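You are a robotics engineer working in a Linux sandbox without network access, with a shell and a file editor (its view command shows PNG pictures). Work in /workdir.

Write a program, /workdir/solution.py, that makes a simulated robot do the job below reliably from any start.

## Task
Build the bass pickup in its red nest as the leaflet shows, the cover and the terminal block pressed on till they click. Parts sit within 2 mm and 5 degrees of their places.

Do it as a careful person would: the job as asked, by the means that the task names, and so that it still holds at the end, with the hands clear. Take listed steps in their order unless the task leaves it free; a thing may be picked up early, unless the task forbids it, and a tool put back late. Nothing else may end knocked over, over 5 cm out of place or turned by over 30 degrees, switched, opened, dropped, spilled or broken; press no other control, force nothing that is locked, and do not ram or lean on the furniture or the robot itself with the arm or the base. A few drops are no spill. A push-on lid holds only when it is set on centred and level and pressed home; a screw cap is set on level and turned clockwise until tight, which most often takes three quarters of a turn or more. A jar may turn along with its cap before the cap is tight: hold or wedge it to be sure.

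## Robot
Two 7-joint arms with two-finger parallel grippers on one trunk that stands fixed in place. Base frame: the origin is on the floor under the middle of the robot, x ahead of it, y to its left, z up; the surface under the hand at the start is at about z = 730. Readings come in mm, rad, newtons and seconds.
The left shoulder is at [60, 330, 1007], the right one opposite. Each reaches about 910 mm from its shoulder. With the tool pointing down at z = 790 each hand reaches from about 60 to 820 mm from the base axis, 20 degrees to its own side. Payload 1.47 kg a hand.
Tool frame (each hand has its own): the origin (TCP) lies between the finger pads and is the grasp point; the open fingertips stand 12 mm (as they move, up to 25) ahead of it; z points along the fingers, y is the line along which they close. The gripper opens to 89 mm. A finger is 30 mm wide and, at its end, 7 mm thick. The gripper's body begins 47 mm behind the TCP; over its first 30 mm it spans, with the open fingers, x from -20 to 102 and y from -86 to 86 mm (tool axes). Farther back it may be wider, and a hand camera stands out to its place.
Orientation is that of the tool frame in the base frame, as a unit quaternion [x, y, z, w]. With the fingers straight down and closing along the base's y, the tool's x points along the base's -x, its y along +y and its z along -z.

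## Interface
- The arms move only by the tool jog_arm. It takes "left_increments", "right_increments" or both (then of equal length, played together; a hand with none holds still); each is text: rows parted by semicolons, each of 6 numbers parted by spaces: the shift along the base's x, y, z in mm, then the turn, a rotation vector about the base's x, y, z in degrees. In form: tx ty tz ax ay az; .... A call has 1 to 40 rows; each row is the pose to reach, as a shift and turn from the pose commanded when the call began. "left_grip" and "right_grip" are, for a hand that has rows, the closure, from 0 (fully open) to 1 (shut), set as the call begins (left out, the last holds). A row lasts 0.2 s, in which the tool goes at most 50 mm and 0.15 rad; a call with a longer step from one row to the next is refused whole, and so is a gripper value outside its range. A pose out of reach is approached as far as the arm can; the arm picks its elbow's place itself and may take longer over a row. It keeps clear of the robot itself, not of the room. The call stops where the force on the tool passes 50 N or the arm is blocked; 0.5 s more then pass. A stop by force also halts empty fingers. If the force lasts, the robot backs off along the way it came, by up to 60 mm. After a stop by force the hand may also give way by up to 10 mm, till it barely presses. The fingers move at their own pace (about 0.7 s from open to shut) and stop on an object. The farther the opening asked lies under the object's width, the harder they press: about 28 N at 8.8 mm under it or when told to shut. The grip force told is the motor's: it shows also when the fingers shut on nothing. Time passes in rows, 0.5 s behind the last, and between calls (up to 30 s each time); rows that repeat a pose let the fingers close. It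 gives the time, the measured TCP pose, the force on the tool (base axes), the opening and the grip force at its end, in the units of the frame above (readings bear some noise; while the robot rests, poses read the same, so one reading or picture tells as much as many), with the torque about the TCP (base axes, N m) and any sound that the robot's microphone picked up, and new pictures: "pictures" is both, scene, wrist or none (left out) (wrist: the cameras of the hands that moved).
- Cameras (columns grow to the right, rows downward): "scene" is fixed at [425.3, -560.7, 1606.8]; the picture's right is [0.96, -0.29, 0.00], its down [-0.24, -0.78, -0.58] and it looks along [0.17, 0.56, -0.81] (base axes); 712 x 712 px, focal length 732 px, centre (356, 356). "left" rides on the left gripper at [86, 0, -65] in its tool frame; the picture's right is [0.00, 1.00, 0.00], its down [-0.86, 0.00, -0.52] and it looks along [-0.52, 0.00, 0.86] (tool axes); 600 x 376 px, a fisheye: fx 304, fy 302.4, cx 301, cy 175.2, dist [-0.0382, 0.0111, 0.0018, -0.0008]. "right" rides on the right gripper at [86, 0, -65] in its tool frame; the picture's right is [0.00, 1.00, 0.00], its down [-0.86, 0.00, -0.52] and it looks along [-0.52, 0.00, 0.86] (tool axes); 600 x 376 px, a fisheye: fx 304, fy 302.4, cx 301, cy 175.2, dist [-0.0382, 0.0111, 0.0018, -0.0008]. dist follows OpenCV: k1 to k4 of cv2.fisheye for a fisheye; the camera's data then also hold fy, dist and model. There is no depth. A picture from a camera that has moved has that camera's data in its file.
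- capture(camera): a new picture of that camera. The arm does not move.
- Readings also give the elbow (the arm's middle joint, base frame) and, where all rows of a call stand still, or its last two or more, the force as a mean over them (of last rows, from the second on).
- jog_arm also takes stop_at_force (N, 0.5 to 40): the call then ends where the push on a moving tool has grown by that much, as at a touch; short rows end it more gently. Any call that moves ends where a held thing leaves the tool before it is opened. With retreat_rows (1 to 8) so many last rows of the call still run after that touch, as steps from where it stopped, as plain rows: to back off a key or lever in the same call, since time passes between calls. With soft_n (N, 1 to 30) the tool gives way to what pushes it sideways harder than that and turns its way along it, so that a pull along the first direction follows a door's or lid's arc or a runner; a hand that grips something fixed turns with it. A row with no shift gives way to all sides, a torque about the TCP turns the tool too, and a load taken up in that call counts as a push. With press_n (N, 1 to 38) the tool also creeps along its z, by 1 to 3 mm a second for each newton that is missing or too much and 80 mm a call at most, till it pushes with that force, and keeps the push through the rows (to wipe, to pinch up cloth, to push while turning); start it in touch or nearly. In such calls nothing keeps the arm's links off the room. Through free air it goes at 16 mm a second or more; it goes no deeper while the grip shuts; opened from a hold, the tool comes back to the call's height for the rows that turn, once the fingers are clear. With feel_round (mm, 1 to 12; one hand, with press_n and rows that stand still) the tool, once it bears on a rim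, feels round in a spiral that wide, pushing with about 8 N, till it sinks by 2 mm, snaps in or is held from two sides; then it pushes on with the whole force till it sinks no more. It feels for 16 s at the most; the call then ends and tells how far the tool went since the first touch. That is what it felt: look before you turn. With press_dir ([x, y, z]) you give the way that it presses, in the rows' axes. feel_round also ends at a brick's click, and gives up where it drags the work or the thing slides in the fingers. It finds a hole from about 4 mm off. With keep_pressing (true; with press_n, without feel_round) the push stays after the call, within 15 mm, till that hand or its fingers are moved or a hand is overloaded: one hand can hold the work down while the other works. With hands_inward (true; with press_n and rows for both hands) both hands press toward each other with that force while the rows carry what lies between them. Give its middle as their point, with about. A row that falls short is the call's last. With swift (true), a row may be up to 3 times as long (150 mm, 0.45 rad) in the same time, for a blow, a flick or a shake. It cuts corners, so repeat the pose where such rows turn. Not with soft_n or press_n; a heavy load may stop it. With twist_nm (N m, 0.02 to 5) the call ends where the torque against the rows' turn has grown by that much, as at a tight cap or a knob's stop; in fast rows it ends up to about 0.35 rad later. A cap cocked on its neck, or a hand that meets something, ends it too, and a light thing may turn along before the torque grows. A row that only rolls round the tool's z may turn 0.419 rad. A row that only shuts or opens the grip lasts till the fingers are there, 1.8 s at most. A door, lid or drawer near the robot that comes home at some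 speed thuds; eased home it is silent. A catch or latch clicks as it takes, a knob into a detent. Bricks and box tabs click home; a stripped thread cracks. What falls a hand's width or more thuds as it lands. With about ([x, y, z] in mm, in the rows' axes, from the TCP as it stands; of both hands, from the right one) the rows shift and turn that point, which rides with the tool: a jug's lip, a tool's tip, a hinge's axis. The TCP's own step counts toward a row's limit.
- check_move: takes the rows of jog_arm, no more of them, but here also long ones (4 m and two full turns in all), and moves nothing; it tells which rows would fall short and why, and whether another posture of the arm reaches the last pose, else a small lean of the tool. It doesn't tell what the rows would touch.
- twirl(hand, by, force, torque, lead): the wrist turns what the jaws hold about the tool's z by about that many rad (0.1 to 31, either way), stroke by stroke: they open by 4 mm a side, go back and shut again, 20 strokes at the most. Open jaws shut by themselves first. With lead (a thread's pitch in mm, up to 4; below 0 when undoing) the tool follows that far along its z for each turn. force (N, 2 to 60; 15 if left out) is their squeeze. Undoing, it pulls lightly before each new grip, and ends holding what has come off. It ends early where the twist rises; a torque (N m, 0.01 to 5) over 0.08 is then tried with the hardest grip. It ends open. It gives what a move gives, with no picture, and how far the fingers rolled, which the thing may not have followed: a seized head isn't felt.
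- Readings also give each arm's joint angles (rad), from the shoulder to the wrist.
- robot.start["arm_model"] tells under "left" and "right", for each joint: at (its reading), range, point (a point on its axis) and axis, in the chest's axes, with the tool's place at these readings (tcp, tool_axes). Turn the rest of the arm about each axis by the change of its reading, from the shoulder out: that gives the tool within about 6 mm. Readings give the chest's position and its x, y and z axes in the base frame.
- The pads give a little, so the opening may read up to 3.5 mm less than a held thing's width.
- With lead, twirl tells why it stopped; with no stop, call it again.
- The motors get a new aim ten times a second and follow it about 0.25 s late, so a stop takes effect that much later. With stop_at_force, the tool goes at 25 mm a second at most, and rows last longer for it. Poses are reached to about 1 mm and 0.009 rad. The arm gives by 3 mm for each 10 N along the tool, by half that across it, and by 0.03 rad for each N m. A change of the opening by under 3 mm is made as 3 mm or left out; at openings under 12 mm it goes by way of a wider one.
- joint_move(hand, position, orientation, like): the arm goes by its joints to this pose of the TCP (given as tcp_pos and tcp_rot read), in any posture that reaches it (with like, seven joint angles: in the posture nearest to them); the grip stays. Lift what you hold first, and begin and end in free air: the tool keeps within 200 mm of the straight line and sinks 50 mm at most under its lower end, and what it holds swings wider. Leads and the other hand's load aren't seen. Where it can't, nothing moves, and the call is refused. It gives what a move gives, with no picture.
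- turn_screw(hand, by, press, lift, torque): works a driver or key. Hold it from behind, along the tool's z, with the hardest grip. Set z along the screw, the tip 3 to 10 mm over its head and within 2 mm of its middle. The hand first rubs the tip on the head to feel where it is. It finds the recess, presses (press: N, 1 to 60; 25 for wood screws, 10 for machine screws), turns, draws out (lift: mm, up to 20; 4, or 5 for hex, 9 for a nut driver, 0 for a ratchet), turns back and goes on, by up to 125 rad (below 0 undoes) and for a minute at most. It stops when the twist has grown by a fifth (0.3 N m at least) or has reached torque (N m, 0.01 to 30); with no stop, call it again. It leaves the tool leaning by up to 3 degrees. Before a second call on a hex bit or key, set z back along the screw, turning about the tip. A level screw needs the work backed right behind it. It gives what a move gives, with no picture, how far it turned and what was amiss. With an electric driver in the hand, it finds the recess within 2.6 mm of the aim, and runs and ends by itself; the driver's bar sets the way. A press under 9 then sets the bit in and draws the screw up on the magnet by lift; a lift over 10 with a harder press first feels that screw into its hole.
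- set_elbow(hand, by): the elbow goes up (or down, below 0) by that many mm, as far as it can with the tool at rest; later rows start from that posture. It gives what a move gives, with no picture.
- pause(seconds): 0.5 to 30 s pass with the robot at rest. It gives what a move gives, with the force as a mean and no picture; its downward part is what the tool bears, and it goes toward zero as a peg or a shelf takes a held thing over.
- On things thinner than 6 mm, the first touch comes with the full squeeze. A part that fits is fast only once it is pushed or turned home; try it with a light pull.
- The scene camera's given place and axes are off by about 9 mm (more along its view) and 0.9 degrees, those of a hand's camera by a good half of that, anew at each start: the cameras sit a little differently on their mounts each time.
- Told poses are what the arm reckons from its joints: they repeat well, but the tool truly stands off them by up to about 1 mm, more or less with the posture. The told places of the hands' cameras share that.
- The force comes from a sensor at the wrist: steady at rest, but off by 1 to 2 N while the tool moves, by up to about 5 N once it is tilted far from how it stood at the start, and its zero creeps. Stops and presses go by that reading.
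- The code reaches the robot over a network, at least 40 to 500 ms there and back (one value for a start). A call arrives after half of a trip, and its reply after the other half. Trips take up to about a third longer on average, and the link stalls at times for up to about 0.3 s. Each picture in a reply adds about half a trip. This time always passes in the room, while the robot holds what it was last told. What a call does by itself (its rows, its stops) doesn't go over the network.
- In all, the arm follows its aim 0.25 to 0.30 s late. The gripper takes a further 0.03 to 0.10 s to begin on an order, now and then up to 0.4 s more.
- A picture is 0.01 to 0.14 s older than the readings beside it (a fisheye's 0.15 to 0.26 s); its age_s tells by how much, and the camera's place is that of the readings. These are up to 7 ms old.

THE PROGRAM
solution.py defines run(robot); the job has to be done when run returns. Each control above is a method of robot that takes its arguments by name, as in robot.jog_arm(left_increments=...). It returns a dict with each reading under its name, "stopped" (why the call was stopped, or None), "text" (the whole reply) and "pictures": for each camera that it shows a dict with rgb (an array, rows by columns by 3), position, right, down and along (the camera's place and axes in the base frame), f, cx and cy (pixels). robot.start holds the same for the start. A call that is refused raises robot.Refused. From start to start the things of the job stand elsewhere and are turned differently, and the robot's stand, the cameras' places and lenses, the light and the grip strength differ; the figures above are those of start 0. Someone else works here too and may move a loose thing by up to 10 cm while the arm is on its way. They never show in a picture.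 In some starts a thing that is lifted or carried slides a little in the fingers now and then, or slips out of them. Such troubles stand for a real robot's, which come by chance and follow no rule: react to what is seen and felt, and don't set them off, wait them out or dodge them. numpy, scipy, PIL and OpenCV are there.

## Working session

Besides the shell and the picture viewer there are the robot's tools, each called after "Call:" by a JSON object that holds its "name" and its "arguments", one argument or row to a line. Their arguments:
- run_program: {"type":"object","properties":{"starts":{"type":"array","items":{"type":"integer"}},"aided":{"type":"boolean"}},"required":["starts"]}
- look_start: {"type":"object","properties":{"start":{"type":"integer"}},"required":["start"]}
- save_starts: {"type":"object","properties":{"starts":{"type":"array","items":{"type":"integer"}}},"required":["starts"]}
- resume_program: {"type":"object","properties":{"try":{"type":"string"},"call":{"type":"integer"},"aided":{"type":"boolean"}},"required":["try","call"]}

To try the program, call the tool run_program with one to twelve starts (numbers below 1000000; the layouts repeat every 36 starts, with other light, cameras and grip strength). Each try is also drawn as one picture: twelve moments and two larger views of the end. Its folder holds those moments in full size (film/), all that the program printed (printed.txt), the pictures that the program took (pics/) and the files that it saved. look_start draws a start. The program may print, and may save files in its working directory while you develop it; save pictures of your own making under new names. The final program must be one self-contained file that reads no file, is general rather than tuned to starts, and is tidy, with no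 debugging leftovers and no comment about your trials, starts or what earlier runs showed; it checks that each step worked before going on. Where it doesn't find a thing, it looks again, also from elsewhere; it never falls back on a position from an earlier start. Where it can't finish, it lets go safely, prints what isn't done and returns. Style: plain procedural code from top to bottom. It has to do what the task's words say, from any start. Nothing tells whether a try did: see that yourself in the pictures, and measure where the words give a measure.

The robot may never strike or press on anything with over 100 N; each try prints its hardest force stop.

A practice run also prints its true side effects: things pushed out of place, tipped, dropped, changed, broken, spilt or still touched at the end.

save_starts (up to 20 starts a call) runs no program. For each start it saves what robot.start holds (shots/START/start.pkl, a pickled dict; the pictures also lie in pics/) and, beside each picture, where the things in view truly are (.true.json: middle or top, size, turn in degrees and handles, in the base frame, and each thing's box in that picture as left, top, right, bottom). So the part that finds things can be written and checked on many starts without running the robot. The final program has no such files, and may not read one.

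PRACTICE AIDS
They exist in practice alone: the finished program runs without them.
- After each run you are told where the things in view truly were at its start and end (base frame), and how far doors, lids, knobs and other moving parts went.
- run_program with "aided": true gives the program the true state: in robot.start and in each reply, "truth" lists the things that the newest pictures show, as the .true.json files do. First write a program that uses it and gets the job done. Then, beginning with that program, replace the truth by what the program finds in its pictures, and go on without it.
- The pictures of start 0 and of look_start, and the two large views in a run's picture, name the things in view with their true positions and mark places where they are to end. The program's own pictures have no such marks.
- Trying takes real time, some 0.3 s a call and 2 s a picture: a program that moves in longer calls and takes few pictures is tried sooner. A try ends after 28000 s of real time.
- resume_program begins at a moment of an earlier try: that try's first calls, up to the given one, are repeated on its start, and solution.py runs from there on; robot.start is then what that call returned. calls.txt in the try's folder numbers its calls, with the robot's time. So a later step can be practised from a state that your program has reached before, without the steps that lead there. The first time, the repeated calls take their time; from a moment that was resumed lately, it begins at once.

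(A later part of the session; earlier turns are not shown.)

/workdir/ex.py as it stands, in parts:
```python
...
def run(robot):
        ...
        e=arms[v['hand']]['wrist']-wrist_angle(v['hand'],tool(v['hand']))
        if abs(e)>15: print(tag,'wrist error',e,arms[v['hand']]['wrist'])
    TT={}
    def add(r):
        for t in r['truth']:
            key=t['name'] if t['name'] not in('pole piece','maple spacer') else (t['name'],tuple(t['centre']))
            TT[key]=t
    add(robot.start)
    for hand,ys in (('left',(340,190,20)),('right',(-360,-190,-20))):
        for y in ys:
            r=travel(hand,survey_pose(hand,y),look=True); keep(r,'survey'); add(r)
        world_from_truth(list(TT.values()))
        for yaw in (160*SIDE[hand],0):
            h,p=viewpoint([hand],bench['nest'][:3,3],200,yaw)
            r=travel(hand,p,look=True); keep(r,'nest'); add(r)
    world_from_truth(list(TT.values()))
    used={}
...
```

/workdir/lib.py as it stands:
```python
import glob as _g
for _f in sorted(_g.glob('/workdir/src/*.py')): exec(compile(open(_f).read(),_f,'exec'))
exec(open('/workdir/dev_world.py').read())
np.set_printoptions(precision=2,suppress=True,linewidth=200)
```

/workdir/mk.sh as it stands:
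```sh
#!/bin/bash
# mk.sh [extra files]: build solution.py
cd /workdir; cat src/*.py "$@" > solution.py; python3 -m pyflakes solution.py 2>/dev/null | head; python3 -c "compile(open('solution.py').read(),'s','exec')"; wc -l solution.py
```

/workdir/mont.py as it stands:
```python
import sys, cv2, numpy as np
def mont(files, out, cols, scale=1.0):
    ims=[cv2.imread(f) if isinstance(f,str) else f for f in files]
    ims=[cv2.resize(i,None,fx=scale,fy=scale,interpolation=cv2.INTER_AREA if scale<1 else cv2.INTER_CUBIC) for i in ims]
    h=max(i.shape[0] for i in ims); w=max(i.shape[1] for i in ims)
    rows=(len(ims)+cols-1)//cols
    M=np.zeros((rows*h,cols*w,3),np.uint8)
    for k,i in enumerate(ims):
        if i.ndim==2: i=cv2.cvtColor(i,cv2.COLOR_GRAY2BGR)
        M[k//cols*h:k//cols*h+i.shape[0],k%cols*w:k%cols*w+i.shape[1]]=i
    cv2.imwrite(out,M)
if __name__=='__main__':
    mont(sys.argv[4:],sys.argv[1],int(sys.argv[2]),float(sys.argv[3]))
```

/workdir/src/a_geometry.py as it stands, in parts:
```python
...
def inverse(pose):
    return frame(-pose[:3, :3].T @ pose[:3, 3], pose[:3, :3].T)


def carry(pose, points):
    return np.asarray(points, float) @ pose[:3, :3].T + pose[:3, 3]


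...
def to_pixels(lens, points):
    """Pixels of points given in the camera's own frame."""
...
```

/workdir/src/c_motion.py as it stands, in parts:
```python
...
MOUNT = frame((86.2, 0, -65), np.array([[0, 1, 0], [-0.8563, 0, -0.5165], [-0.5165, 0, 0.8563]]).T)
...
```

View /workdir/v/a.png

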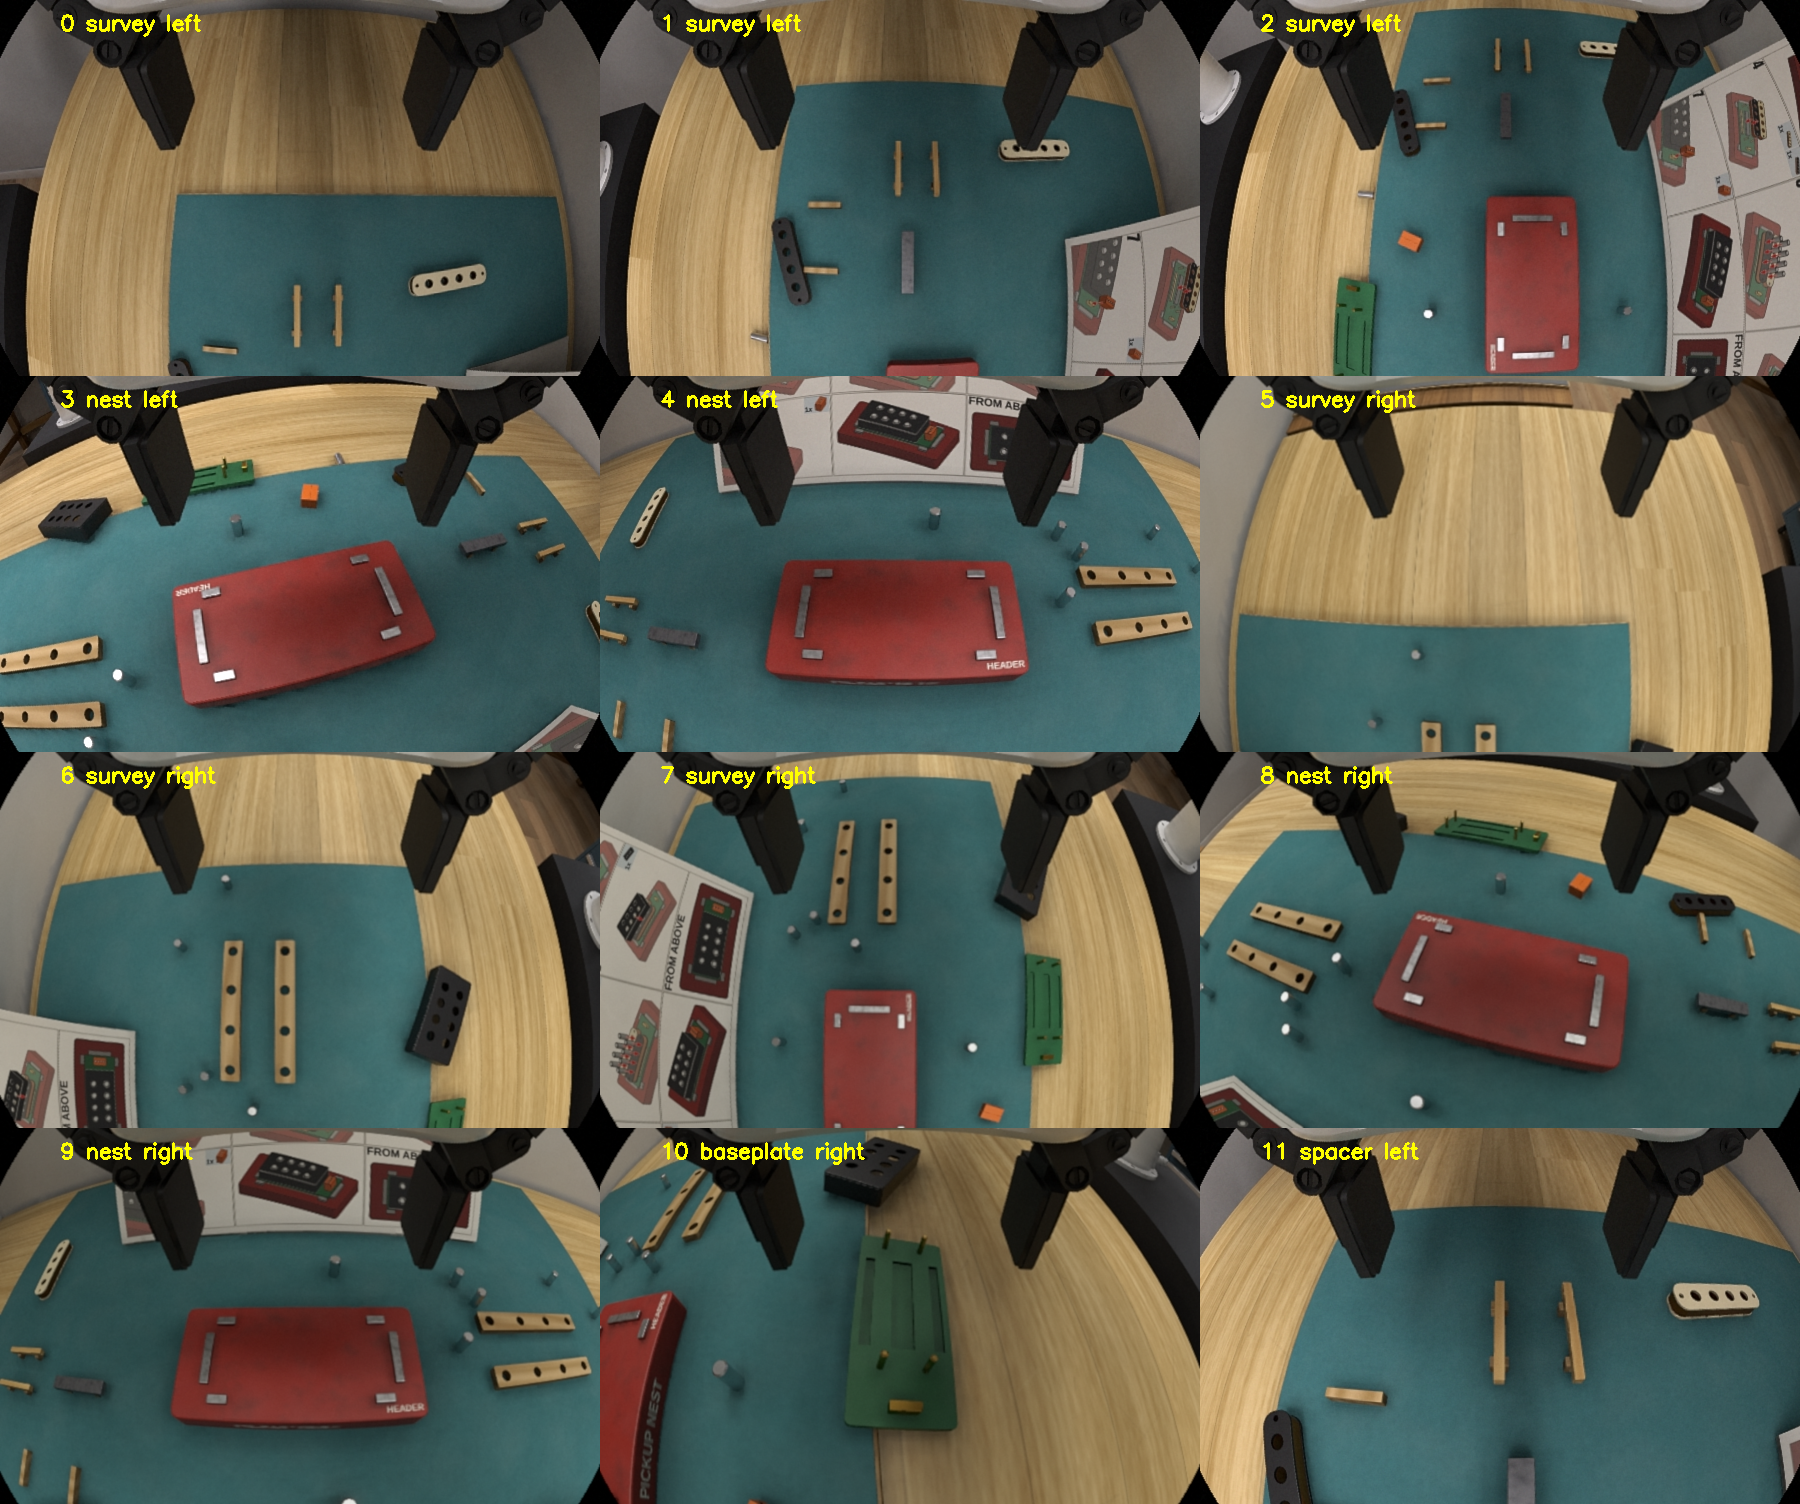

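```bash
cd /workdir; sed -i "s/(('left',(340,190,20)),('right',(-360,-190,-20)))/(('left',(270,130,-10)),('right',(-290,-140,10)))/" ex.py; ./mk.sh dev_world.py ex.py
```

```text
731 solution.py
```

Call:
{"name": "run_program", "arguments": {
  "starts": [39,43,80,47,87,57,98,65,104,70,107,49],
  "aided": true
}}

```text
start 39: the program ran to its end; ended at 109 s after 29 calls; force stops 0; side effects: none; picture: runs/009_start39/film.png
truly, at the start (base frame, mm): pickup baseplate middle [467.0, 150.0, 748.0], turned 83.0 degrees; bar magnet middle [627.0, 165.0, 751.0], turned -90.0 degrees; maple spacer middle [617.0, 265.0, 751.0], turned -90.0 degrees; maple spacer middle [657.0, 265.0, 751.0], turned -90.0 degrees; black coil bobbin middle [713.0, 141.0, 746.0], turned -168.0 degrees; cream coil bobbin middle [810.0, 302.0, 746.0], turned 36.0 degrees; pole piece middle [549.0, -254.0, 751.0], turned 31.0 degrees; pole piece middle [703.0, -138.0, 751.0], turned 149.0 degrees; pole piece middle [624.0, -426.0, 751.0], turned 158.0 degrees; pole piece middle [668.0, -332.0, 751.0], turned -105.0 degrees; pole piece middle [516.0, -60.0, 751.0], turned -147.0 degrees; pole piece middle [756.0, -266.0, 751.0], turned 17.0 degrees; pole piece middle [754.0, -78.0, 751.0], turned 129.0 degrees; pole piece middle [492.0, -211.0, 751.0], turned -39.0 degrees; pickup cover middle [444.0, -128.0, 745.0], turned 66.0 degrees; terminal block middle [569.0, 0.0, 746.0], turned 162.0 degrees
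truly, at the end (base frame, mm): pickup baseplate middle [467.0, 150.0, 748.0], turned 83.0 degrees; bar magnet middle [627.0, 165.0, 751.0], turned -90.0 degrees; maple spacer middle [617.0, 265.0, 751.0], turned -90.0 degrees; maple spacer middle [657.0, 265.0, 751.0], turned -90.0 degrees; black coil bobbin middle [713.0, 141.0, 746.0], turned -168.0 degrees; cream coil bobbin middle [810.0, 302.0, 746.0], turned 36.0 degrees; pole piece middle [549.0, -254.0, 751.0], turned 31.0 degrees; pole piece middle [703.0, -138.0, 751.0], turned 149.0 degrees; pole piece middle [624.0, -426.0, 751.0], turned 158.0 degrees; pole piece middle [668.0, -332.0, 751.0], turned -105.0 degrees; pole piece middle [516.0, -60.0, 751.0], turned -147.0 degrees; pole piece middle [756.0, -266.0, 751.0], turned 17.0 degrees; pole piece middle [754.0, -78.0, 751.0], turned 129.0 degrees; pole piece middle [492.0, -211.0, 751.0], turned -39.0 degrees; pickup cover middle [444.0, -128.0, 745.0], turned 66.0 degrees; terminal block middle [569.0, 0.0, 746.0], turned 162.0 degrees
108.6

start 43: the program ran to its end; ended at 137 s after 33 calls; force stops 0; side effects: none; picture: runs/009_start43/film.png
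truly, at the start (base frame, mm): pickup baseplate middle [439.0, 167.0, 746.0], turned 6.0 degrees; bar magnet middle [627.0, 265.0, 751.0], turned -90.0 degrees; maple spacer middle [617.0, 365.0, 751.0], turned -90.0 degrees; maple spacer middle [657.0, 365.0, 751.0], turned -90.0 degrees; black coil bobbin middle [714.0, 253.0, 746.0], turned 98.0 degrees; cream coil bobbin middle [767.0, 19.0, 746.0], turned 107.0 degrees; pole piece middle [741.0, -141.0, 751.0], turned -138.0 degrees; pole piece middle [491.0, -69.0, 751.0], turned 105.0 degrees; pole piece middle [715.0, -186.0, 751.0], turned -70.0 degrees; pole piece middle [568.0, 3.0, 751.0], turned 131.0 degrees; pole piece middle [461.0, -97.0, 735.0], turned 90.0 degrees; pole piece middle [593.0, -179.0, 751.0], turned -171.0 degrees; pole piece middle [527.0, -33.0, 751.0], turned -145.0 degrees; pole piece middle [546.0, -216.0, 751.0], turned -142.0 degrees; pickup cover middle [560.0, -109.0, 750.0], turned -93.0 degrees; terminal block middle [436.0, -15.0, 736.0], turned 65.0 degrees
truly, at the end (base frame, mm): pickup baseplate middle [439.0, 167.0, 746.0], turned 6.0 degrees; bar magnet middle [627.0, 265.0, 751.0], turned -90.0 degrees; maple spacer middle [617.0, 365.0, 751.0], turned -90.0 degrees; maple spacer middle [657.0, 365.0, 751.0], turned -90.0 degrees; black coil bobbin middle [714.0, 253.0, 746.0], turned 98.0 degrees; cream coil bobbin middle [767.0, 19.0, 746.0], turned 107.0 degrees; pole piece middle [741.0, -141.0, 751.0], turned -138.0 degrees; pole piece middle [491.0, -69.0, 751.0], turned 105.0 degrees; pole piece middle [715.0, -186.0, 751.0], turned -70.0 degrees; pole piece middle [568.0, 3.0, 751.0], turned 131.0 degrees; pole piece middle [461.0, -97.0, 735.0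], turned 90.0 degrees; pole piece middle [593.0, -179.0, 751.0], turned -171.0 degrees; pole piece middle [527.0, -33.0, 751.0], turned -145.0 degrees; pole piece middle [546.0, -216.0, 751.0], turned -142.0 degrees; pickup cover middle [560.0, -109.0, 750.0], turned -93.0 degrees; terminal block middle [436.0, -15.0, 736.0], turned 65.0 degrees
block2 wrist error -18.257776873614688 119.28981294623739
136.5

start 80: the program ran to its end; ended at 116 s after 29 calls; force stops 0; side effects: none; picture: runs/009_start80/film.png
truly, at the start (base frame, mm): pickup baseplate middle [440.0, 163.0, 747.0], turned -32.0 degrees; bar magnet middle [627.0, 265.0, 751.0], turned -90.0 degrees; maple spacer middle [617.0, 365.0, 751.0], turned -90.0 degrees; maple spacer middle [657.0, 365.0, 751.0], turned -90.0 degrees; black coil bobbin middle [519.0, 295.0, 746.0], turned 166.0 degrees; cream coil bobbin middle [773.0, 310.0, 746.0], turned -90.0 degrees; pole piece middle [679.0, -50.0, 751.0], turned 51.0 degrees; pole piece middle [530.0, 55.0, 751.0], turned 107.0 degrees; pole piece middle [720.0, -212.0, 751.0], turned 149.0 degrees; pole piece middle [464.0, -184.0, 735.0], turned -92.0 degrees; pole piece middle [622.0, -187.0, 751.0], turned -46.0 degrees; pole piece middle [761.0, 55.0, 751.0], turned -151.0 degrees; pole piece middle [731.0, 86.0, 751.0], turned 104.0 degrees; pole piece middle [753.0, -87.0, 751.0], turned 80.0 degrees; pickup cover middle [660.0, -297.0, 750.0], turned 161.0 degrees; terminal block middle [517.0, -112.0, 746.0], turned -23.0 degrees
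truly, at the end (base frame, mm): pickup baseplate middle [440.0, 163.0, 747.0], turned -32.0 degrees; black coil bobbin middle [519.0, 295.0, 746.0], turned 166.0 degrees; cream coil bobbin middle [773.0, 310.0, 746.0], turned -90.0 degrees; pole piece middle [679.0, -50.0, 751.0], turned 51.0 degrees; pole piece middle [530.0, 55.0, 751.0], turned 107.0 degrees; pole piece middle [720.0, -212.0, 751.0], turned 149.0 degrees; pole piece middle [464.0, -184.0, 735.0], turned -92.0 degrees; pole piece middle [622.0, -187.0, 751.0], turned -46.0 degrees; pole piece middle [761.0, 55.0, 751.0], turned -151.0 degrees; pole piece middle [731.0, 86.0, 751.0], turned 104.0 degrees; pole piece middle [753.0, -87.0, 751.0], turned 80.0 degrees; pickup cover middle [660.0, -297.0, 750.0], turned 161.0 degrees; terminal block middle [517.0, -112.0, 746.0], turned -23.0 degrees; pickup nest middle [652.0, 75.0, 753.0], turned -90.0 degrees; teal job board middle [740.0, 75.0, 739.0], turned -90.0 degrees; leaflet middle [904.0, 75.0, 873.0], turned -90.0 degrees
116.0

start 47: the program ran to its end; ended at 103 s after 29 calls; force stops 0; side effects: none; picture: runs/009_start47/film.png
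truly, at the start (base frame, mm): pickup baseplate middle [559.0, 284.0, 755.0], turned -78.0 degrees; bar magnet middle [627.0, 165.0, 751.0], turned -90.0 degrees; maple spacer middle [617.0, 265.0, 751.0], turned -90.0 degrees; maple spacer middle [657.0, 265.0, 751.0], turned -90.0 degrees; black coil bobbin middle [445.0, 82.0, 742.0], turned 172.0 degrees; cream coil bobbin middle [812.0, 275.0, 746.0], turned -64.0 degrees; pole piece middle [442.0, -147.0, 741.0], turned -176.0 degrees; pole piece middle [759.0, -373.0, 751.0], turned -57.0 degrees; pole piece middle [464.0, -141.0, 741.0], turned -175.0 degrees; pole piece middle [588.0, -110.0, 751.0], turned -134.0 degrees; pole piece middle [563.0, -12.0, 751.0], turned -47.0 degrees; pole piece middle [690.0, -427.0, 751.0], turned -46.0 degrees; pole piece middle [741.0, -150.0, 751.0], turned 68.0 degrees; pole piece middle [608.0, -263.0, 751.0], turned -149.0 degrees; pickup cover middle [507.0, -297.0, 750.0], turned -166.0 degrees; terminal block middle [610.0, -395.0, 746.0], turned 79.0 degrees
truly, at the end (base frame, mm): pickup baseplate middle [559.0, 284.0, 755.0], turned -78.0 degrees; bar magnet middle [627.0, 165.0, 751.0], turned -90.0 degrees; black coil bobbin middle [445.0, 82.0, 742.0], turned 172.0 degrees; cream coil bobbin middle [812.0, 275.0, 746.0], turned -64.0 degrees; pole piece middle [442.0, -147.0, 741.0], turned -176.0 degrees; pole piece middle [759.0, -373.0, 751.0], turned -57.0 degrees; pole piece middle [464.0, -141.0, 741.0], turned -175.0 degrees; pole piece middle [588.0, -110.0, 751.0], turned -134.0 degrees; pole piece middle [563.0, -12.0, 751.0], turned -47.0 degrees; pole piece middle [690.0, -427.0, 751.0], turned -46.0 degrees; pole piece middle [741.0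, -150.0, 751.0], turned 68.0 degrees; pole piece middle [608.0, -263.0, 751.0], turned -149.0 degrees; pickup cover middle [507.0, -297.0, 750.0], turned -166.0 degrees; terminal block middle [610.0, -395.0, 746.0], turned 79.0 degrees; pickup nest middle [653.0, -25.0, 753.0], turned -90.0 degrees; teal job board middle [740.0, -25.0, 739.0], turned -90.0 degrees
102.7

start 87: the program ran to its end; ended at 127 s after 31 calls; force stops 0; side effects: none; picture: runs/009_start87/film.png
truly, at the start (base frame, mm): pickup baseplate middle [596.0, 387.0, 755.0], turned 118.0 degrees; bar magnet middle [677.0, 265.0, 751.0], turned -90.0 degrees; maple spacer middle [667.0, 365.0, 751.0], turned -90.0 degrees; maple spacer middle [707.0, 365.0, 751.0], turned -90.0 degrees; black coil bobbin middle [519.0, 225.0, 744.0], turned 77.0 degrees; cream coil bobbin middle [845.0, 390.0, 746.0], turned -5.0 degrees; pole piece middle [591.0, 13.0, 751.0], turned -60.0 degrees; pole piece middle [743.0, -286.0, 751.0], turned -150.0 degrees; pole piece middle [512.0, -87.0, 741.0], turned 159.0 degrees; pole piece middle [599.0, -99.0, 751.0], turned 32.0 degrees; pole piece middle [698.0, -78.0, 751.0], turned 115.0 degrees; pole piece middle [608.0, 56.0, 751.0], turned -112.0 degrees; pole piece middle [552.0, -16.0, 751.0], turned -52.0 degrees; pole piece middle [763.0, -77.0, 751.0], turned -136.0 degrees; pickup cover middle [606.0, -201.0, 750.0], turned 93.0 degrees; terminal block middle [798.0, -44.0, 746.0], turned 142.0 degrees
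truly, at the end (base frame, mm): pickup baseplate middle [596.0, 387.0, 755.0], turned 118.0 degrees; bar magnet middle [677.0, 265.0, 751.0], turned -90.0 degrees; maple spacer middle [667.0, 365.0, 751.0], turned -90.0 degrees; maple spacer middle [707.0, 365.0, 751.0], turned -90.0 degrees; black coil bobbin middle [519.0, 225.0, 744.0], turned 77.0 degrees; cream coil bobbin middle [845.0, 390.0, 746.0], turned -5.0 degrees; pole piece middle [743.0, -286.0, 751.0], turned -150.0 degrees; pole piece middle [599.0, -99.0, 751.0], turned 32.0 degrees; pole piece middle [698.0, -78.0, 751.0], turned 115.0 degrees; pole piece middle [608.0, 56.0, 751.0], turned -112.0 degrees; pole piece middle [763.0, -77.0, 751.0], turned -136.0 degrees; pickup cover middle [606.0, -201.0, 750.0], turned 93.0 degrees; terminal block middle [798.0, -44.0, 746.0], turned 142.0 degrees; teal job board middle [790.0, 75.0, 739.0], turned -90.0 degrees; pickup nest middle [702.0, 75.0, 753.0], turned -90.0 degrees; leaflet middle [954.0, 75.0, 873.0], turned -90.0 degrees
127.1

start 57: the program ran to its end; ended at 121 s after 30 calls; force stops 0; side effects: none; picture: runs/009_start57/film.png
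truly, at the start (base frame, mm): pickup baseplate middle [535.0, 281.0, 755.0], turned 110.0 degrees; bar magnet middle [627.0, 165.0, 751.0], turned -90.0 degrees; maple spacer middle [617.0, 265.0, 751.0], turned -90.0 degrees; maple spacer middle [657.0, 265.0, 751.0], turned -90.0 degrees; black coil bobbin middle [532.0, 46.0, 746.0], turned 140.0 degrees; cream coil bobbin middle [772.0, 252.0, 746.0], turned 88.0 degrees; pole piece middle [747.0, -4.0, 751.0], turned -69.0 degrees; pole piece middle [446.0, -201.0, 741.0], turned -152.0 degrees; pole piece middle [730.0, -299.0, 751.0], turned -52.0 degrees; pole piece middle [600.0, -184.0, 751.0], turned -91.0 degrees; pole piece middle [575.0, -118.0, 751.0], turned 139.0 degrees; pole piece middle [726.0, -136.0, 751.0], turned -103.0 degrees; pole piece middle [670.0, -193.0, 751.0], turned -132.0 degrees; pole piece middle [460.0, -103.0, 741.0], turned 150.0 degrees; pickup cover middle [725.0, -416.0, 750.0], turned 7.0 degrees; terminal block middle [463.0, -274.0, 737.0], turned -151.0 degrees
truly, at the end (base frame, mm): pickup baseplate middle [535.0, 281.0, 755.0], turned 110.0 degrees; bar magnet middle [627.0, 165.0, 751.0], turned -90.0 degrees; maple spacer middle [617.0, 265.0, 751.0], turned -90.0 degrees; maple spacer middle [657.0, 265.0, 751.0], turned -90.0 degrees; black coil bobbin middle [532.0, 46.0, 746.0], turned 140.0 degrees; cream coil bobbin middle [772.0, 252.0, 746.0], turned 88.0 degrees; pole piece middle [747.0, -4.0, 751.0], turned -69.0 degrees; pole piece middle [446.0, -201.0, 741.0], turned -152.0 degrees; pole piece middle [730.0, -299.0, 751.0], turned -52.0 degrees; pole piece middle [600.0, -184.0, 751.0], turned -91.0 degrees; pole piece middle [575.0, -118.0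, 751.0], turned 139.0 degrees; pole piece middle [726.0, -136.0, 751.0], turned -103.0 degrees; pole piece middle [670.0, -193.0, 751.0], turned -132.0 degrees; pole piece middle [460.0, -103.0, 741.0], turned 150.0 degrees; pickup cover middle [725.0, -416.0, 750.0], turned 7.0 degrees; terminal block middle [463.0, -274.0, 737.0], turned -151.0 degrees
120.8

start 98: the program ran to its end; ended at 131 s after 33 calls; force stops 0; side effects: none; picture: runs/009_start98/film.png
truly, at the start (base frame, mm): pickup baseplate middle [560.0, 322.0, 756.0], turned -147.0 degrees; bar magnet middle [678.0, 265.0, 751.0], turned -90.0 degrees; maple spacer middle [668.0, 365.0, 751.0], turned -90.0 degrees; maple spacer middle [708.0, 365.0, 751.0], turned -90.0 degrees; black coil bobbin middle [581.0, 95.0, 746.0], turned -151.0 degrees; cream coil bobbin middle [829.0, 417.0, 746.0], turned -106.0 degrees; pole piece middle [717.0, -111.0, 751.0], turned -173.0 degrees; pole piece middle [558.0, -239.0, 751.0], turned -141.0 degrees; pole piece middle [571.0, -206.0, 751.0], turned -66.0 degrees; pole piece middle [624.0, -191.0, 751.0], turned 76.0 degrees; pole piece middle [712.0, -230.0, 751.0], turned -76.0 degrees; pole piece middle [670.0, -195.0, 751.0], turned 13.0 degrees; pole piece middle [792.0, -21.0, 751.0], turned 179.0 degrees; pole piece middle [688.0, -288.0, 751.0], turned 134.0 degrees; pickup cover middle [758.0, -321.0, 750.0], turned -83.0 degrees; terminal block middle [530.0, -142.0, 746.0], turned -88.0 degrees
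truly, at the end (base frame, mm): pickup baseplate middle [560.0, 322.0, 756.0], turned -147.0 degrees; maple spacer middle [668.0, 365.0, 751.0], turned -90.0 degrees; black coil bobbin middle [581.0, 95.0, 746.0], turned -151.0 degrees; cream coil bobbin middle [829.0, 417.0, 746.0], turned -106.0 degrees; pole piece middle [717.0, -111.0, 751.0], turned -173.0 degrees; pole piece middle [558.0, -239.0, 751.0], turned -141.0 degrees; pole piece middle [571.0, -206.0, 751.0], turned -66.0 degrees; pole piece middle [624.0, -191.0, 751.0], turned 76.0 degrees; pole piece middle [712.0, -230.0, 751.0], turned -76.0 degrees; pole piece middle [670.0, -195.0, 751.0], turned 13.0 degrees; pole piece middle [792.0, -21.0, 751.0], turned 179.0 degrees; pole piece middle [688.0, -288.0, 751.0], turned 134.0 degrees; pickup cover middle [758.0, -321.0, 750.0], turned -83.0 degrees; terminal block middle [530.0, -142.0, 746.0], turned -88.0 degrees; pickup nest middle [703.0, 75.0, 753.0], turned -90.0 degrees; teal job board middle [790.0, 75.0, 739.0], turned -90.0 degrees
131.3

start 65: the program ran to its end; ended at 114 s after 29 calls; force stops 0; side effects: none; picture: runs/009_start65/film.png
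truly, at the start (base frame, mm): pickup baseplate middle [508.0, 41.0, 750.0], turned 126.0 degrees; bar magnet middle [627.0, 165.0, 751.0], turned -90.0 degrees; maple spacer middle [617.0, 265.0, 751.0], turned -90.0 degrees; maple spacer middle [657.0, 265.0, 751.0], turned -90.0 degrees; black coil bobbin middle [717.0, 331.0, 746.0], turned 0.0 degrees; cream coil bobbin middle [791.0, 246.0, 746.0], turned -23.0 degrees; pole piece middle [505.0, -140.0, 751.0], turned 121.0 degrees; pole piece middle [741.0, -164.0, 751.0], turned -161.0 degrees; pole piece middle [538.0, -365.0, 751.0], turned 15.0 degrees; pole piece middle [694.0, -328.0, 751.0], turned 56.0 degrees; pole piece middle [641.0, -358.0, 751.0], turned 22.0 degrees; pole piece middle [525.0, -190.0, 751.0], turned -132.0 degrees; pole piece middle [760.0, -314.0, 751.0], turned 17.0 degrees; pole piece middle [734.0, -401.0, 751.0], turned 12.0 degrees; pickup cover middle [493.0, -310.0, 750.0], turned -4.0 degrees; terminal block middle [433.0, -204.0, 736.0], turned 167.0 degrees
truly, at the end (base frame, mm): pickup baseplate middle [508.0, 41.0, 750.0], turned 126.0 degrees; bar magnet middle [627.0, 165.0, 751.0], turned -90.0 degrees; maple spacer middle [657.0, 265.0, 751.0], turned -90.0 degrees; black coil bobbin middle [717.0, 331.0, 746.0], turned 0.0 degrees; cream coil bobbin middle [791.0, 246.0, 746.0], turned -23.0 degrees; pole piece middle [505.0, -140.0, 751.0], turned 121.0 degrees; pole piece middle [741.0, -164.0, 751.0], turned -161.0 degrees; pole piece middle [538.0, -365.0, 751.0], turned 15.0 degrees; pole piece middle [694.0, -328.0, 751.0], turned 56.0 degrees; pole piece middle [641.0, -358.0, 751.0], turned 22.0 degrees; pole piece middle [525.0, -190.0, 751.0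], turned -132.0 degrees; pole piece middle [760.0, -314.0, 751.0], turned 17.0 degrees; pole piece middle [734.0, -401.0, 751.0], turned 12.0 degrees; pickup cover middle [493.0, -310.0, 750.0], turned -4.0 degrees; terminal block middle [433.0, -204.0, 736.0], turned 167.0 degrees; pickup nest middle [653.0, -25.0, 753.0], turned -90.0 degrees
114.2

start 104: the program ran to its end; ended at 144 s after 33 calls; force stops 0; side effects: none; picture: runs/009_start104/film.png
truly, at the start (base frame, mm): pickup baseplate middle [498.0, 276.0, 754.0], turned -172.0 degrees; bar magnet middle [627.0, 265.0, 751.0], turned -90.0 degrees; maple spacer middle [617.0, 365.0, 751.0], turned -90.0 degrees; maple spacer middle [657.0, 365.0, 751.0], turned -90.0 degrees; black coil bobbin middle [617.0, 447.0, 746.0], turned -15.0 degrees; cream coil bobbin middle [869.0, 316.0, 746.0], turned 179.0 degrees; pole piece middle [762.0, 58.0, 751.0], turned 73.0 degrees; pole piece middle [489.0, -122.0, 751.0], turned 65.0 degrees; pole piece middle [736.0, 62.0, 751.0], turned -72.0 degrees; pole piece middle [723.0, -227.0, 751.0], turned 177.0 degrees; pole piece middle [463.0, -175.0, 741.0], turned -104.0 degrees; pole piece middle [465.0, 110.0, 735.0], turned -86.0 degrees; pole piece middle [607.0, -184.0, 751.0], turned -123.0 degrees; pole piece middle [612.0, -213.0, 751.0], turned 90.0 degrees; pickup cover middle [522.0, 53.0, 750.0], turned 90.0 degrees; terminal block middle [590.0, -301.0, 746.0], turned 173.0 degrees
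truly, at the end (base frame, mm): pickup baseplate middle [498.0, 276.0, 754.0], turned -172.0 degrees; bar magnet middle [627.0, 265.0, 751.0], turned -90.0 degrees; maple spacer middle [617.0, 365.0, 751.0], turned -90.0 degrees; maple spacer middle [657.0, 365.0, 751.0], turned -90.0 degrees; cream coil bobbin middle [869.0, 316.0, 746.0], turned 179.0 degrees; pole piece middle [762.0, 58.0, 751.0], turned 73.0 degrees; pole piece middle [489.0, -122.0, 751.0], turned 65.0 degrees; pole piece middle [736.0, 62.0, 751.0], turned -72.0 degrees; pole piece middle [723.0, -227.0, 751.0], turned 177.0 degrees; pole piece middle [465.0, 110.0, 735.0], turned -86.0 degrees; pole piece middle [607.0, -184.0, 751.0], turned -123.0 degrees; pole piece middle [612.0, -213.0, 751.0], turned 90.0 degrees; pickup cover middle [522.0, 53.0, 750.0], turned 90.0 degrees; terminal block middle [590.0, -301.0, 746.0], turned 173.0 degrees; pickup nest middle [652.0, 75.0, 753.0], turned -90.0 degrees; teal job board middle [740.0, 75.0, 739.0], turned -90.0 degrees
143.6

start 70: the program ran to its end; ended at 139 s after 31 calls; force stops 0; side effects: none; picture: runs/009_start70/film.png
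truly, at the start (base frame, mm): pickup baseplate middle [601.0, 332.0, 755.0], turned 67.0 degrees; bar magnet middle [677.0, 215.0, 751.0], turned -90.0 degrees; maple spacer middle [667.0, 315.0, 751.0], turned -90.0 degrees; maple spacer middle [707.0, 315.0, 751.0], turned -90.0 degrees; black coil bobbin middle [515.0, 121.0, 744.0], turned -29.0 degrees; cream coil bobbin middle [878.0, 279.0, 746.0], turned -153.0 degrees; pole piece middle [779.0, 107.0, 751.0], turned -153.0 degrees; pole piece middle [493.0, -119.0, 741.0], turned 105.0 degrees; pole piece middle [779.0, -95.0, 751.0], turned -39.0 degrees; pole piece middle [653.0, -330.0, 751.0], turned -142.0 degrees; pole piece middle [748.0, 132.0, 751.0], turned -69.0 degrees; pole piece middle [662.0, -232.0, 751.0], turned 150.0 degrees; pole piece middle [606.0, -188.0, 751.0], turned 175.0 degrees; pole piece middle [781.0, -291.0, 751.0], turned -45.0 degrees; pickup cover middle [568.0, -90.0, 750.0], turned -160.0 degrees; terminal block middle [608.0, -238.0, 746.0], turned -132.0 degrees
truly, at the end (base frame, mm): bar magnet middle [677.0, 215.0, 751.0], turned -90.0 degrees; black coil bobbin middle [515.0, 121.0, 744.0], turned -29.0 degrees; pole piece middle [493.0, -119.0, 741.0], turned 105.0 degrees; pole piece middle [779.0, -95.0, 751.0], turned -39.0 degrees; pole piece middle [653.0, -330.0, 751.0], turned -142.0 degrees; pole piece middle [662.0, -232.0, 751.0], turned 150.0 degrees; pole piece middle [606.0, -188.0, 751.0], turned 175.0 degrees; pole piece middle [781.0, -291.0, 751.0], turned -45.0 degrees; pickup cover middle [568.0, -90.0, 750.0], turned -160.0 degrees; terminal block middle [608.0, -238.0, 746.0], turned -132.0 degrees; pickup nest middle [702.0, 25.0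, 753.0], turned -90.0 degrees; teal job board middle [790.0, 25.0, 739.0], turned -90.0 degrees
138.7

start 107: the program ran to its end; ended at 123 s after 31 calls; force stops 0; side effects: none; picture: runs/009_start107/film.png
truly, at the start (base frame, mm): pickup baseplate middle [526.0, 133.0, 758.0], turned -113.0 degrees; bar magnet middle [627.0, 65.0, 751.0], turned -90.0 degrees; maple spacer middle [617.0, 165.0, 751.0], turned -90.0 degrees; maple spacer middle [657.0, 165.0, 751.0], turned -90.0 degrees; black coil bobbin middle [718.0, 227.0, 746.0], turned 109.0 degrees; cream coil bobbin middle [864.0, 111.0, 746.0], turned 1.0 degrees; pole piece middle [666.0, -279.0, 751.0], turned 125.0 degrees; pole piece middle [724.0, -514.0, 751.0], turned -77.0 degrees; pole piece middle [650.0, -241.0, 751.0], turned 174.0 degrees; pole piece middle [497.0, -351.0, 751.0], turned 158.0 degrees; pole piece middle [605.0, -290.0, 751.0], turned -102.0 degrees; pole piece middle [602.0, -391.0, 751.0], turned -2.0 degrees; pole piece middle [749.0, -427.0, 751.0], turned -22.0 degrees; pole piece middle [645.0, -499.0, 751.0], turned -90.0 degrees; pickup cover middle [479.0, -252.0, 750.0], turned -38.0 degrees; terminal block middle [505.0, -441.0, 746.0], turned -96.0 degrees
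truly, at the end (base frame, mm): pickup baseplate middle [526.0, 133.0, 758.0], turned -113.0 degrees; bar magnet middle [627.0, 65.0, 751.0], turned -90.0 degrees; maple spacer middle [617.0, 165.0, 751.0], turned -90.0 degrees; maple spacer middle [657.0, 165.0, 751.0], turned -90.0 degrees; black coil bobbin middle [816.0, 225.0, 746.0], turned 75.0 degrees; cream coil bobbin middle [864.0, 111.0, 746.0], turned 1.0 degrees; pole piece middle [724.0, -514.0, 751.0], turned -77.0 degrees; pole piece middle [497.0, -351.0, 751.0], turned 158.0 degrees; pole piece middle [602.0, -391.0, 751.0], turned -2.0 degrees; pole piece middle [749.0, -427.0, 751.0], turned -22.0 degrees; pole piece middle [645.0, -499.0, 751.0], turned -90.0 degrees; pickup cover middle [479.0, -252.0, 750.0], turned -38.0 degrees; terminal block middle [505.0, -441.0, 746.0], turned -96.0 degrees; pickup nest middle [653.0, -125.0, 753.0], turned -90.0 degrees; teal job board middle [740.0, -125.0, 739.0], turned -90.0 degrees
122.8

start 49: the program ran to its end; ended at 127 s after 31 calls; force stops 0; side effects: none; picture: runs/009_start49/film.png
truly, at the start (base frame, mm): pickup baseplate middle [617.0, 194.0, 750.0], turned -89.0 degrees; bar magnet middle [677.0, 65.0, 751.0], turned -90.0 degrees; maple spacer middle [667.0, 165.0, 751.0], turned -90.0 degrees; maple spacer middle [707.0, 165.0, 751.0], turned -90.0 degrees; black coil bobbin middle [811.0, 209.0, 746.0], turned 142.0 degrees; cream coil bobbin middle [823.0, 110.0, 746.0], turned -90.0 degrees; pole piece middle [546.0, -269.0, 751.0], turned -108.0 degrees; pole piece middle [771.0, -390.0, 751.0], turned -14.0 degrees; pole piece middle [705.0, -270.0, 751.0], turned -92.0 degrees; pole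 piece middle [635.0, -198.0, 751.0], turned 111.0 degrees; pole piece middle [620.0, -25.0, 751.0], turned 30.0 degrees; pole piece middle [703.0, -355.0, 751.0], turned -34.0 degrees; pole piece middle [650.0, -277.0, 751.0], turned 23.0 degrees; pole piece middle [778.0, -295.0, 751.0], turned -140.0 degrees; pickup cover middle [525.0, -98.0, 749.0], turned -153.0 degrees; terminal block middle [781.0, -462.0, 746.0], turned 76.0 degrees
truly, at the end (base frame, mm): pickup baseplate middle [617.0, 194.0, 750.0], turned -89.0 degrees; bar magnet middle [677.0, 65.0, 751.0], turned -90.0 degrees; maple spacer middle [667.0, 165.0, 751.0], turned -90.0 degrees; maple spacer middle [707.0, 165.0, 751.0], turned -90.0 degrees; black coil bobbin middle [811.0, 209.0, 746.0], turned 142.0 degrees; cream coil bobbin middle [823.0, 110.0, 746.0], turned -90.0 degrees; pole piece middle [546.0, -269.0, 751.0], turned -108.0 degrees; pole piece middle [771.0, -390.0, 751.0], turned -14.0 degrees; pole piece middle [705.0, -270.0, 751.0], turned -92.0 degrees; pole piece middle [620.0, -25.0, 751.0], turned 30.0 degrees; pole piece middle [703.0, -355.0, 751.0], turned -34.0 degrees; pole piece middle [650.0, -277.0, 751.0], turned 23.0 degrees; pole piece middle [778.0, -295.0, 751.0], turned -140.0 degrees; pickup cover middle [525.0, -98.0, 749.0], turned -153.0 degrees; terminal block middle [781.0, -462.0, 746.0], turned 76.0 degrees; teal job board middle [790.0, -125.0, 739.0], turned -90.0 degrees
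126.8
```

```bash
cd /workdir; cat >> dev_world.py <<'E'
E
cat > dv.py <<'E'
exec(open('/workdir/lib.py').read())
import pickle,glob,time
from mont import mont
RUNS=sorted(glob.glob('/workdir/runs/00[89]_*'))
def load(run):
    D=pickle.load(open(run+'/data.pkl','rb'))
    for v in D: v['light']=(v['rgb'].astype(np.float32)/255)**2.2
    return D
def crop(v,point,mm,size=200,gam=0.8,cam=None):
    C=v['told']@MOUNT if cam is None else cam; p=carry(inverse(C),point); uv=to_pixels(v,p); s=size/(2*mm*304/np.linalg.norm(p))
    M=np.array([[-1/s,0,uv[0]+size/2/s],[0,-1/s,uv[1]+size/2/s]])
    im=cv2.warpAffine(v['rgb'],M,(size,size),flags=cv2.INTER_CUBIC|cv2.WARP_INVERSE_MAP)
    return ((im/255)**gam*255).astype(np.uint8)[...,::-1].copy()
E
cat > t2.py <<'E'
exec(open('dv.py').read())
A=[];B=[]
for run in RUNS:
    D=load(run)
    b=[v for v in D if v['tag'].startswith('block')]
    A+=[crop(v,v['guess'][:3,3],20,170) for v in b[-3:]]
    p=[v for v in D if v['tag']=='pole']; p=sorted(p,key=lambda v:v['guess'][2,3])[:3]
    B+=[crop(v,v['guess'][:3,3],22,170) for v in p]
mont(A,'v/a.png',9); mont(B,'v/b.png',9)
E
python3 t2.py
```

```text
(no output)
```

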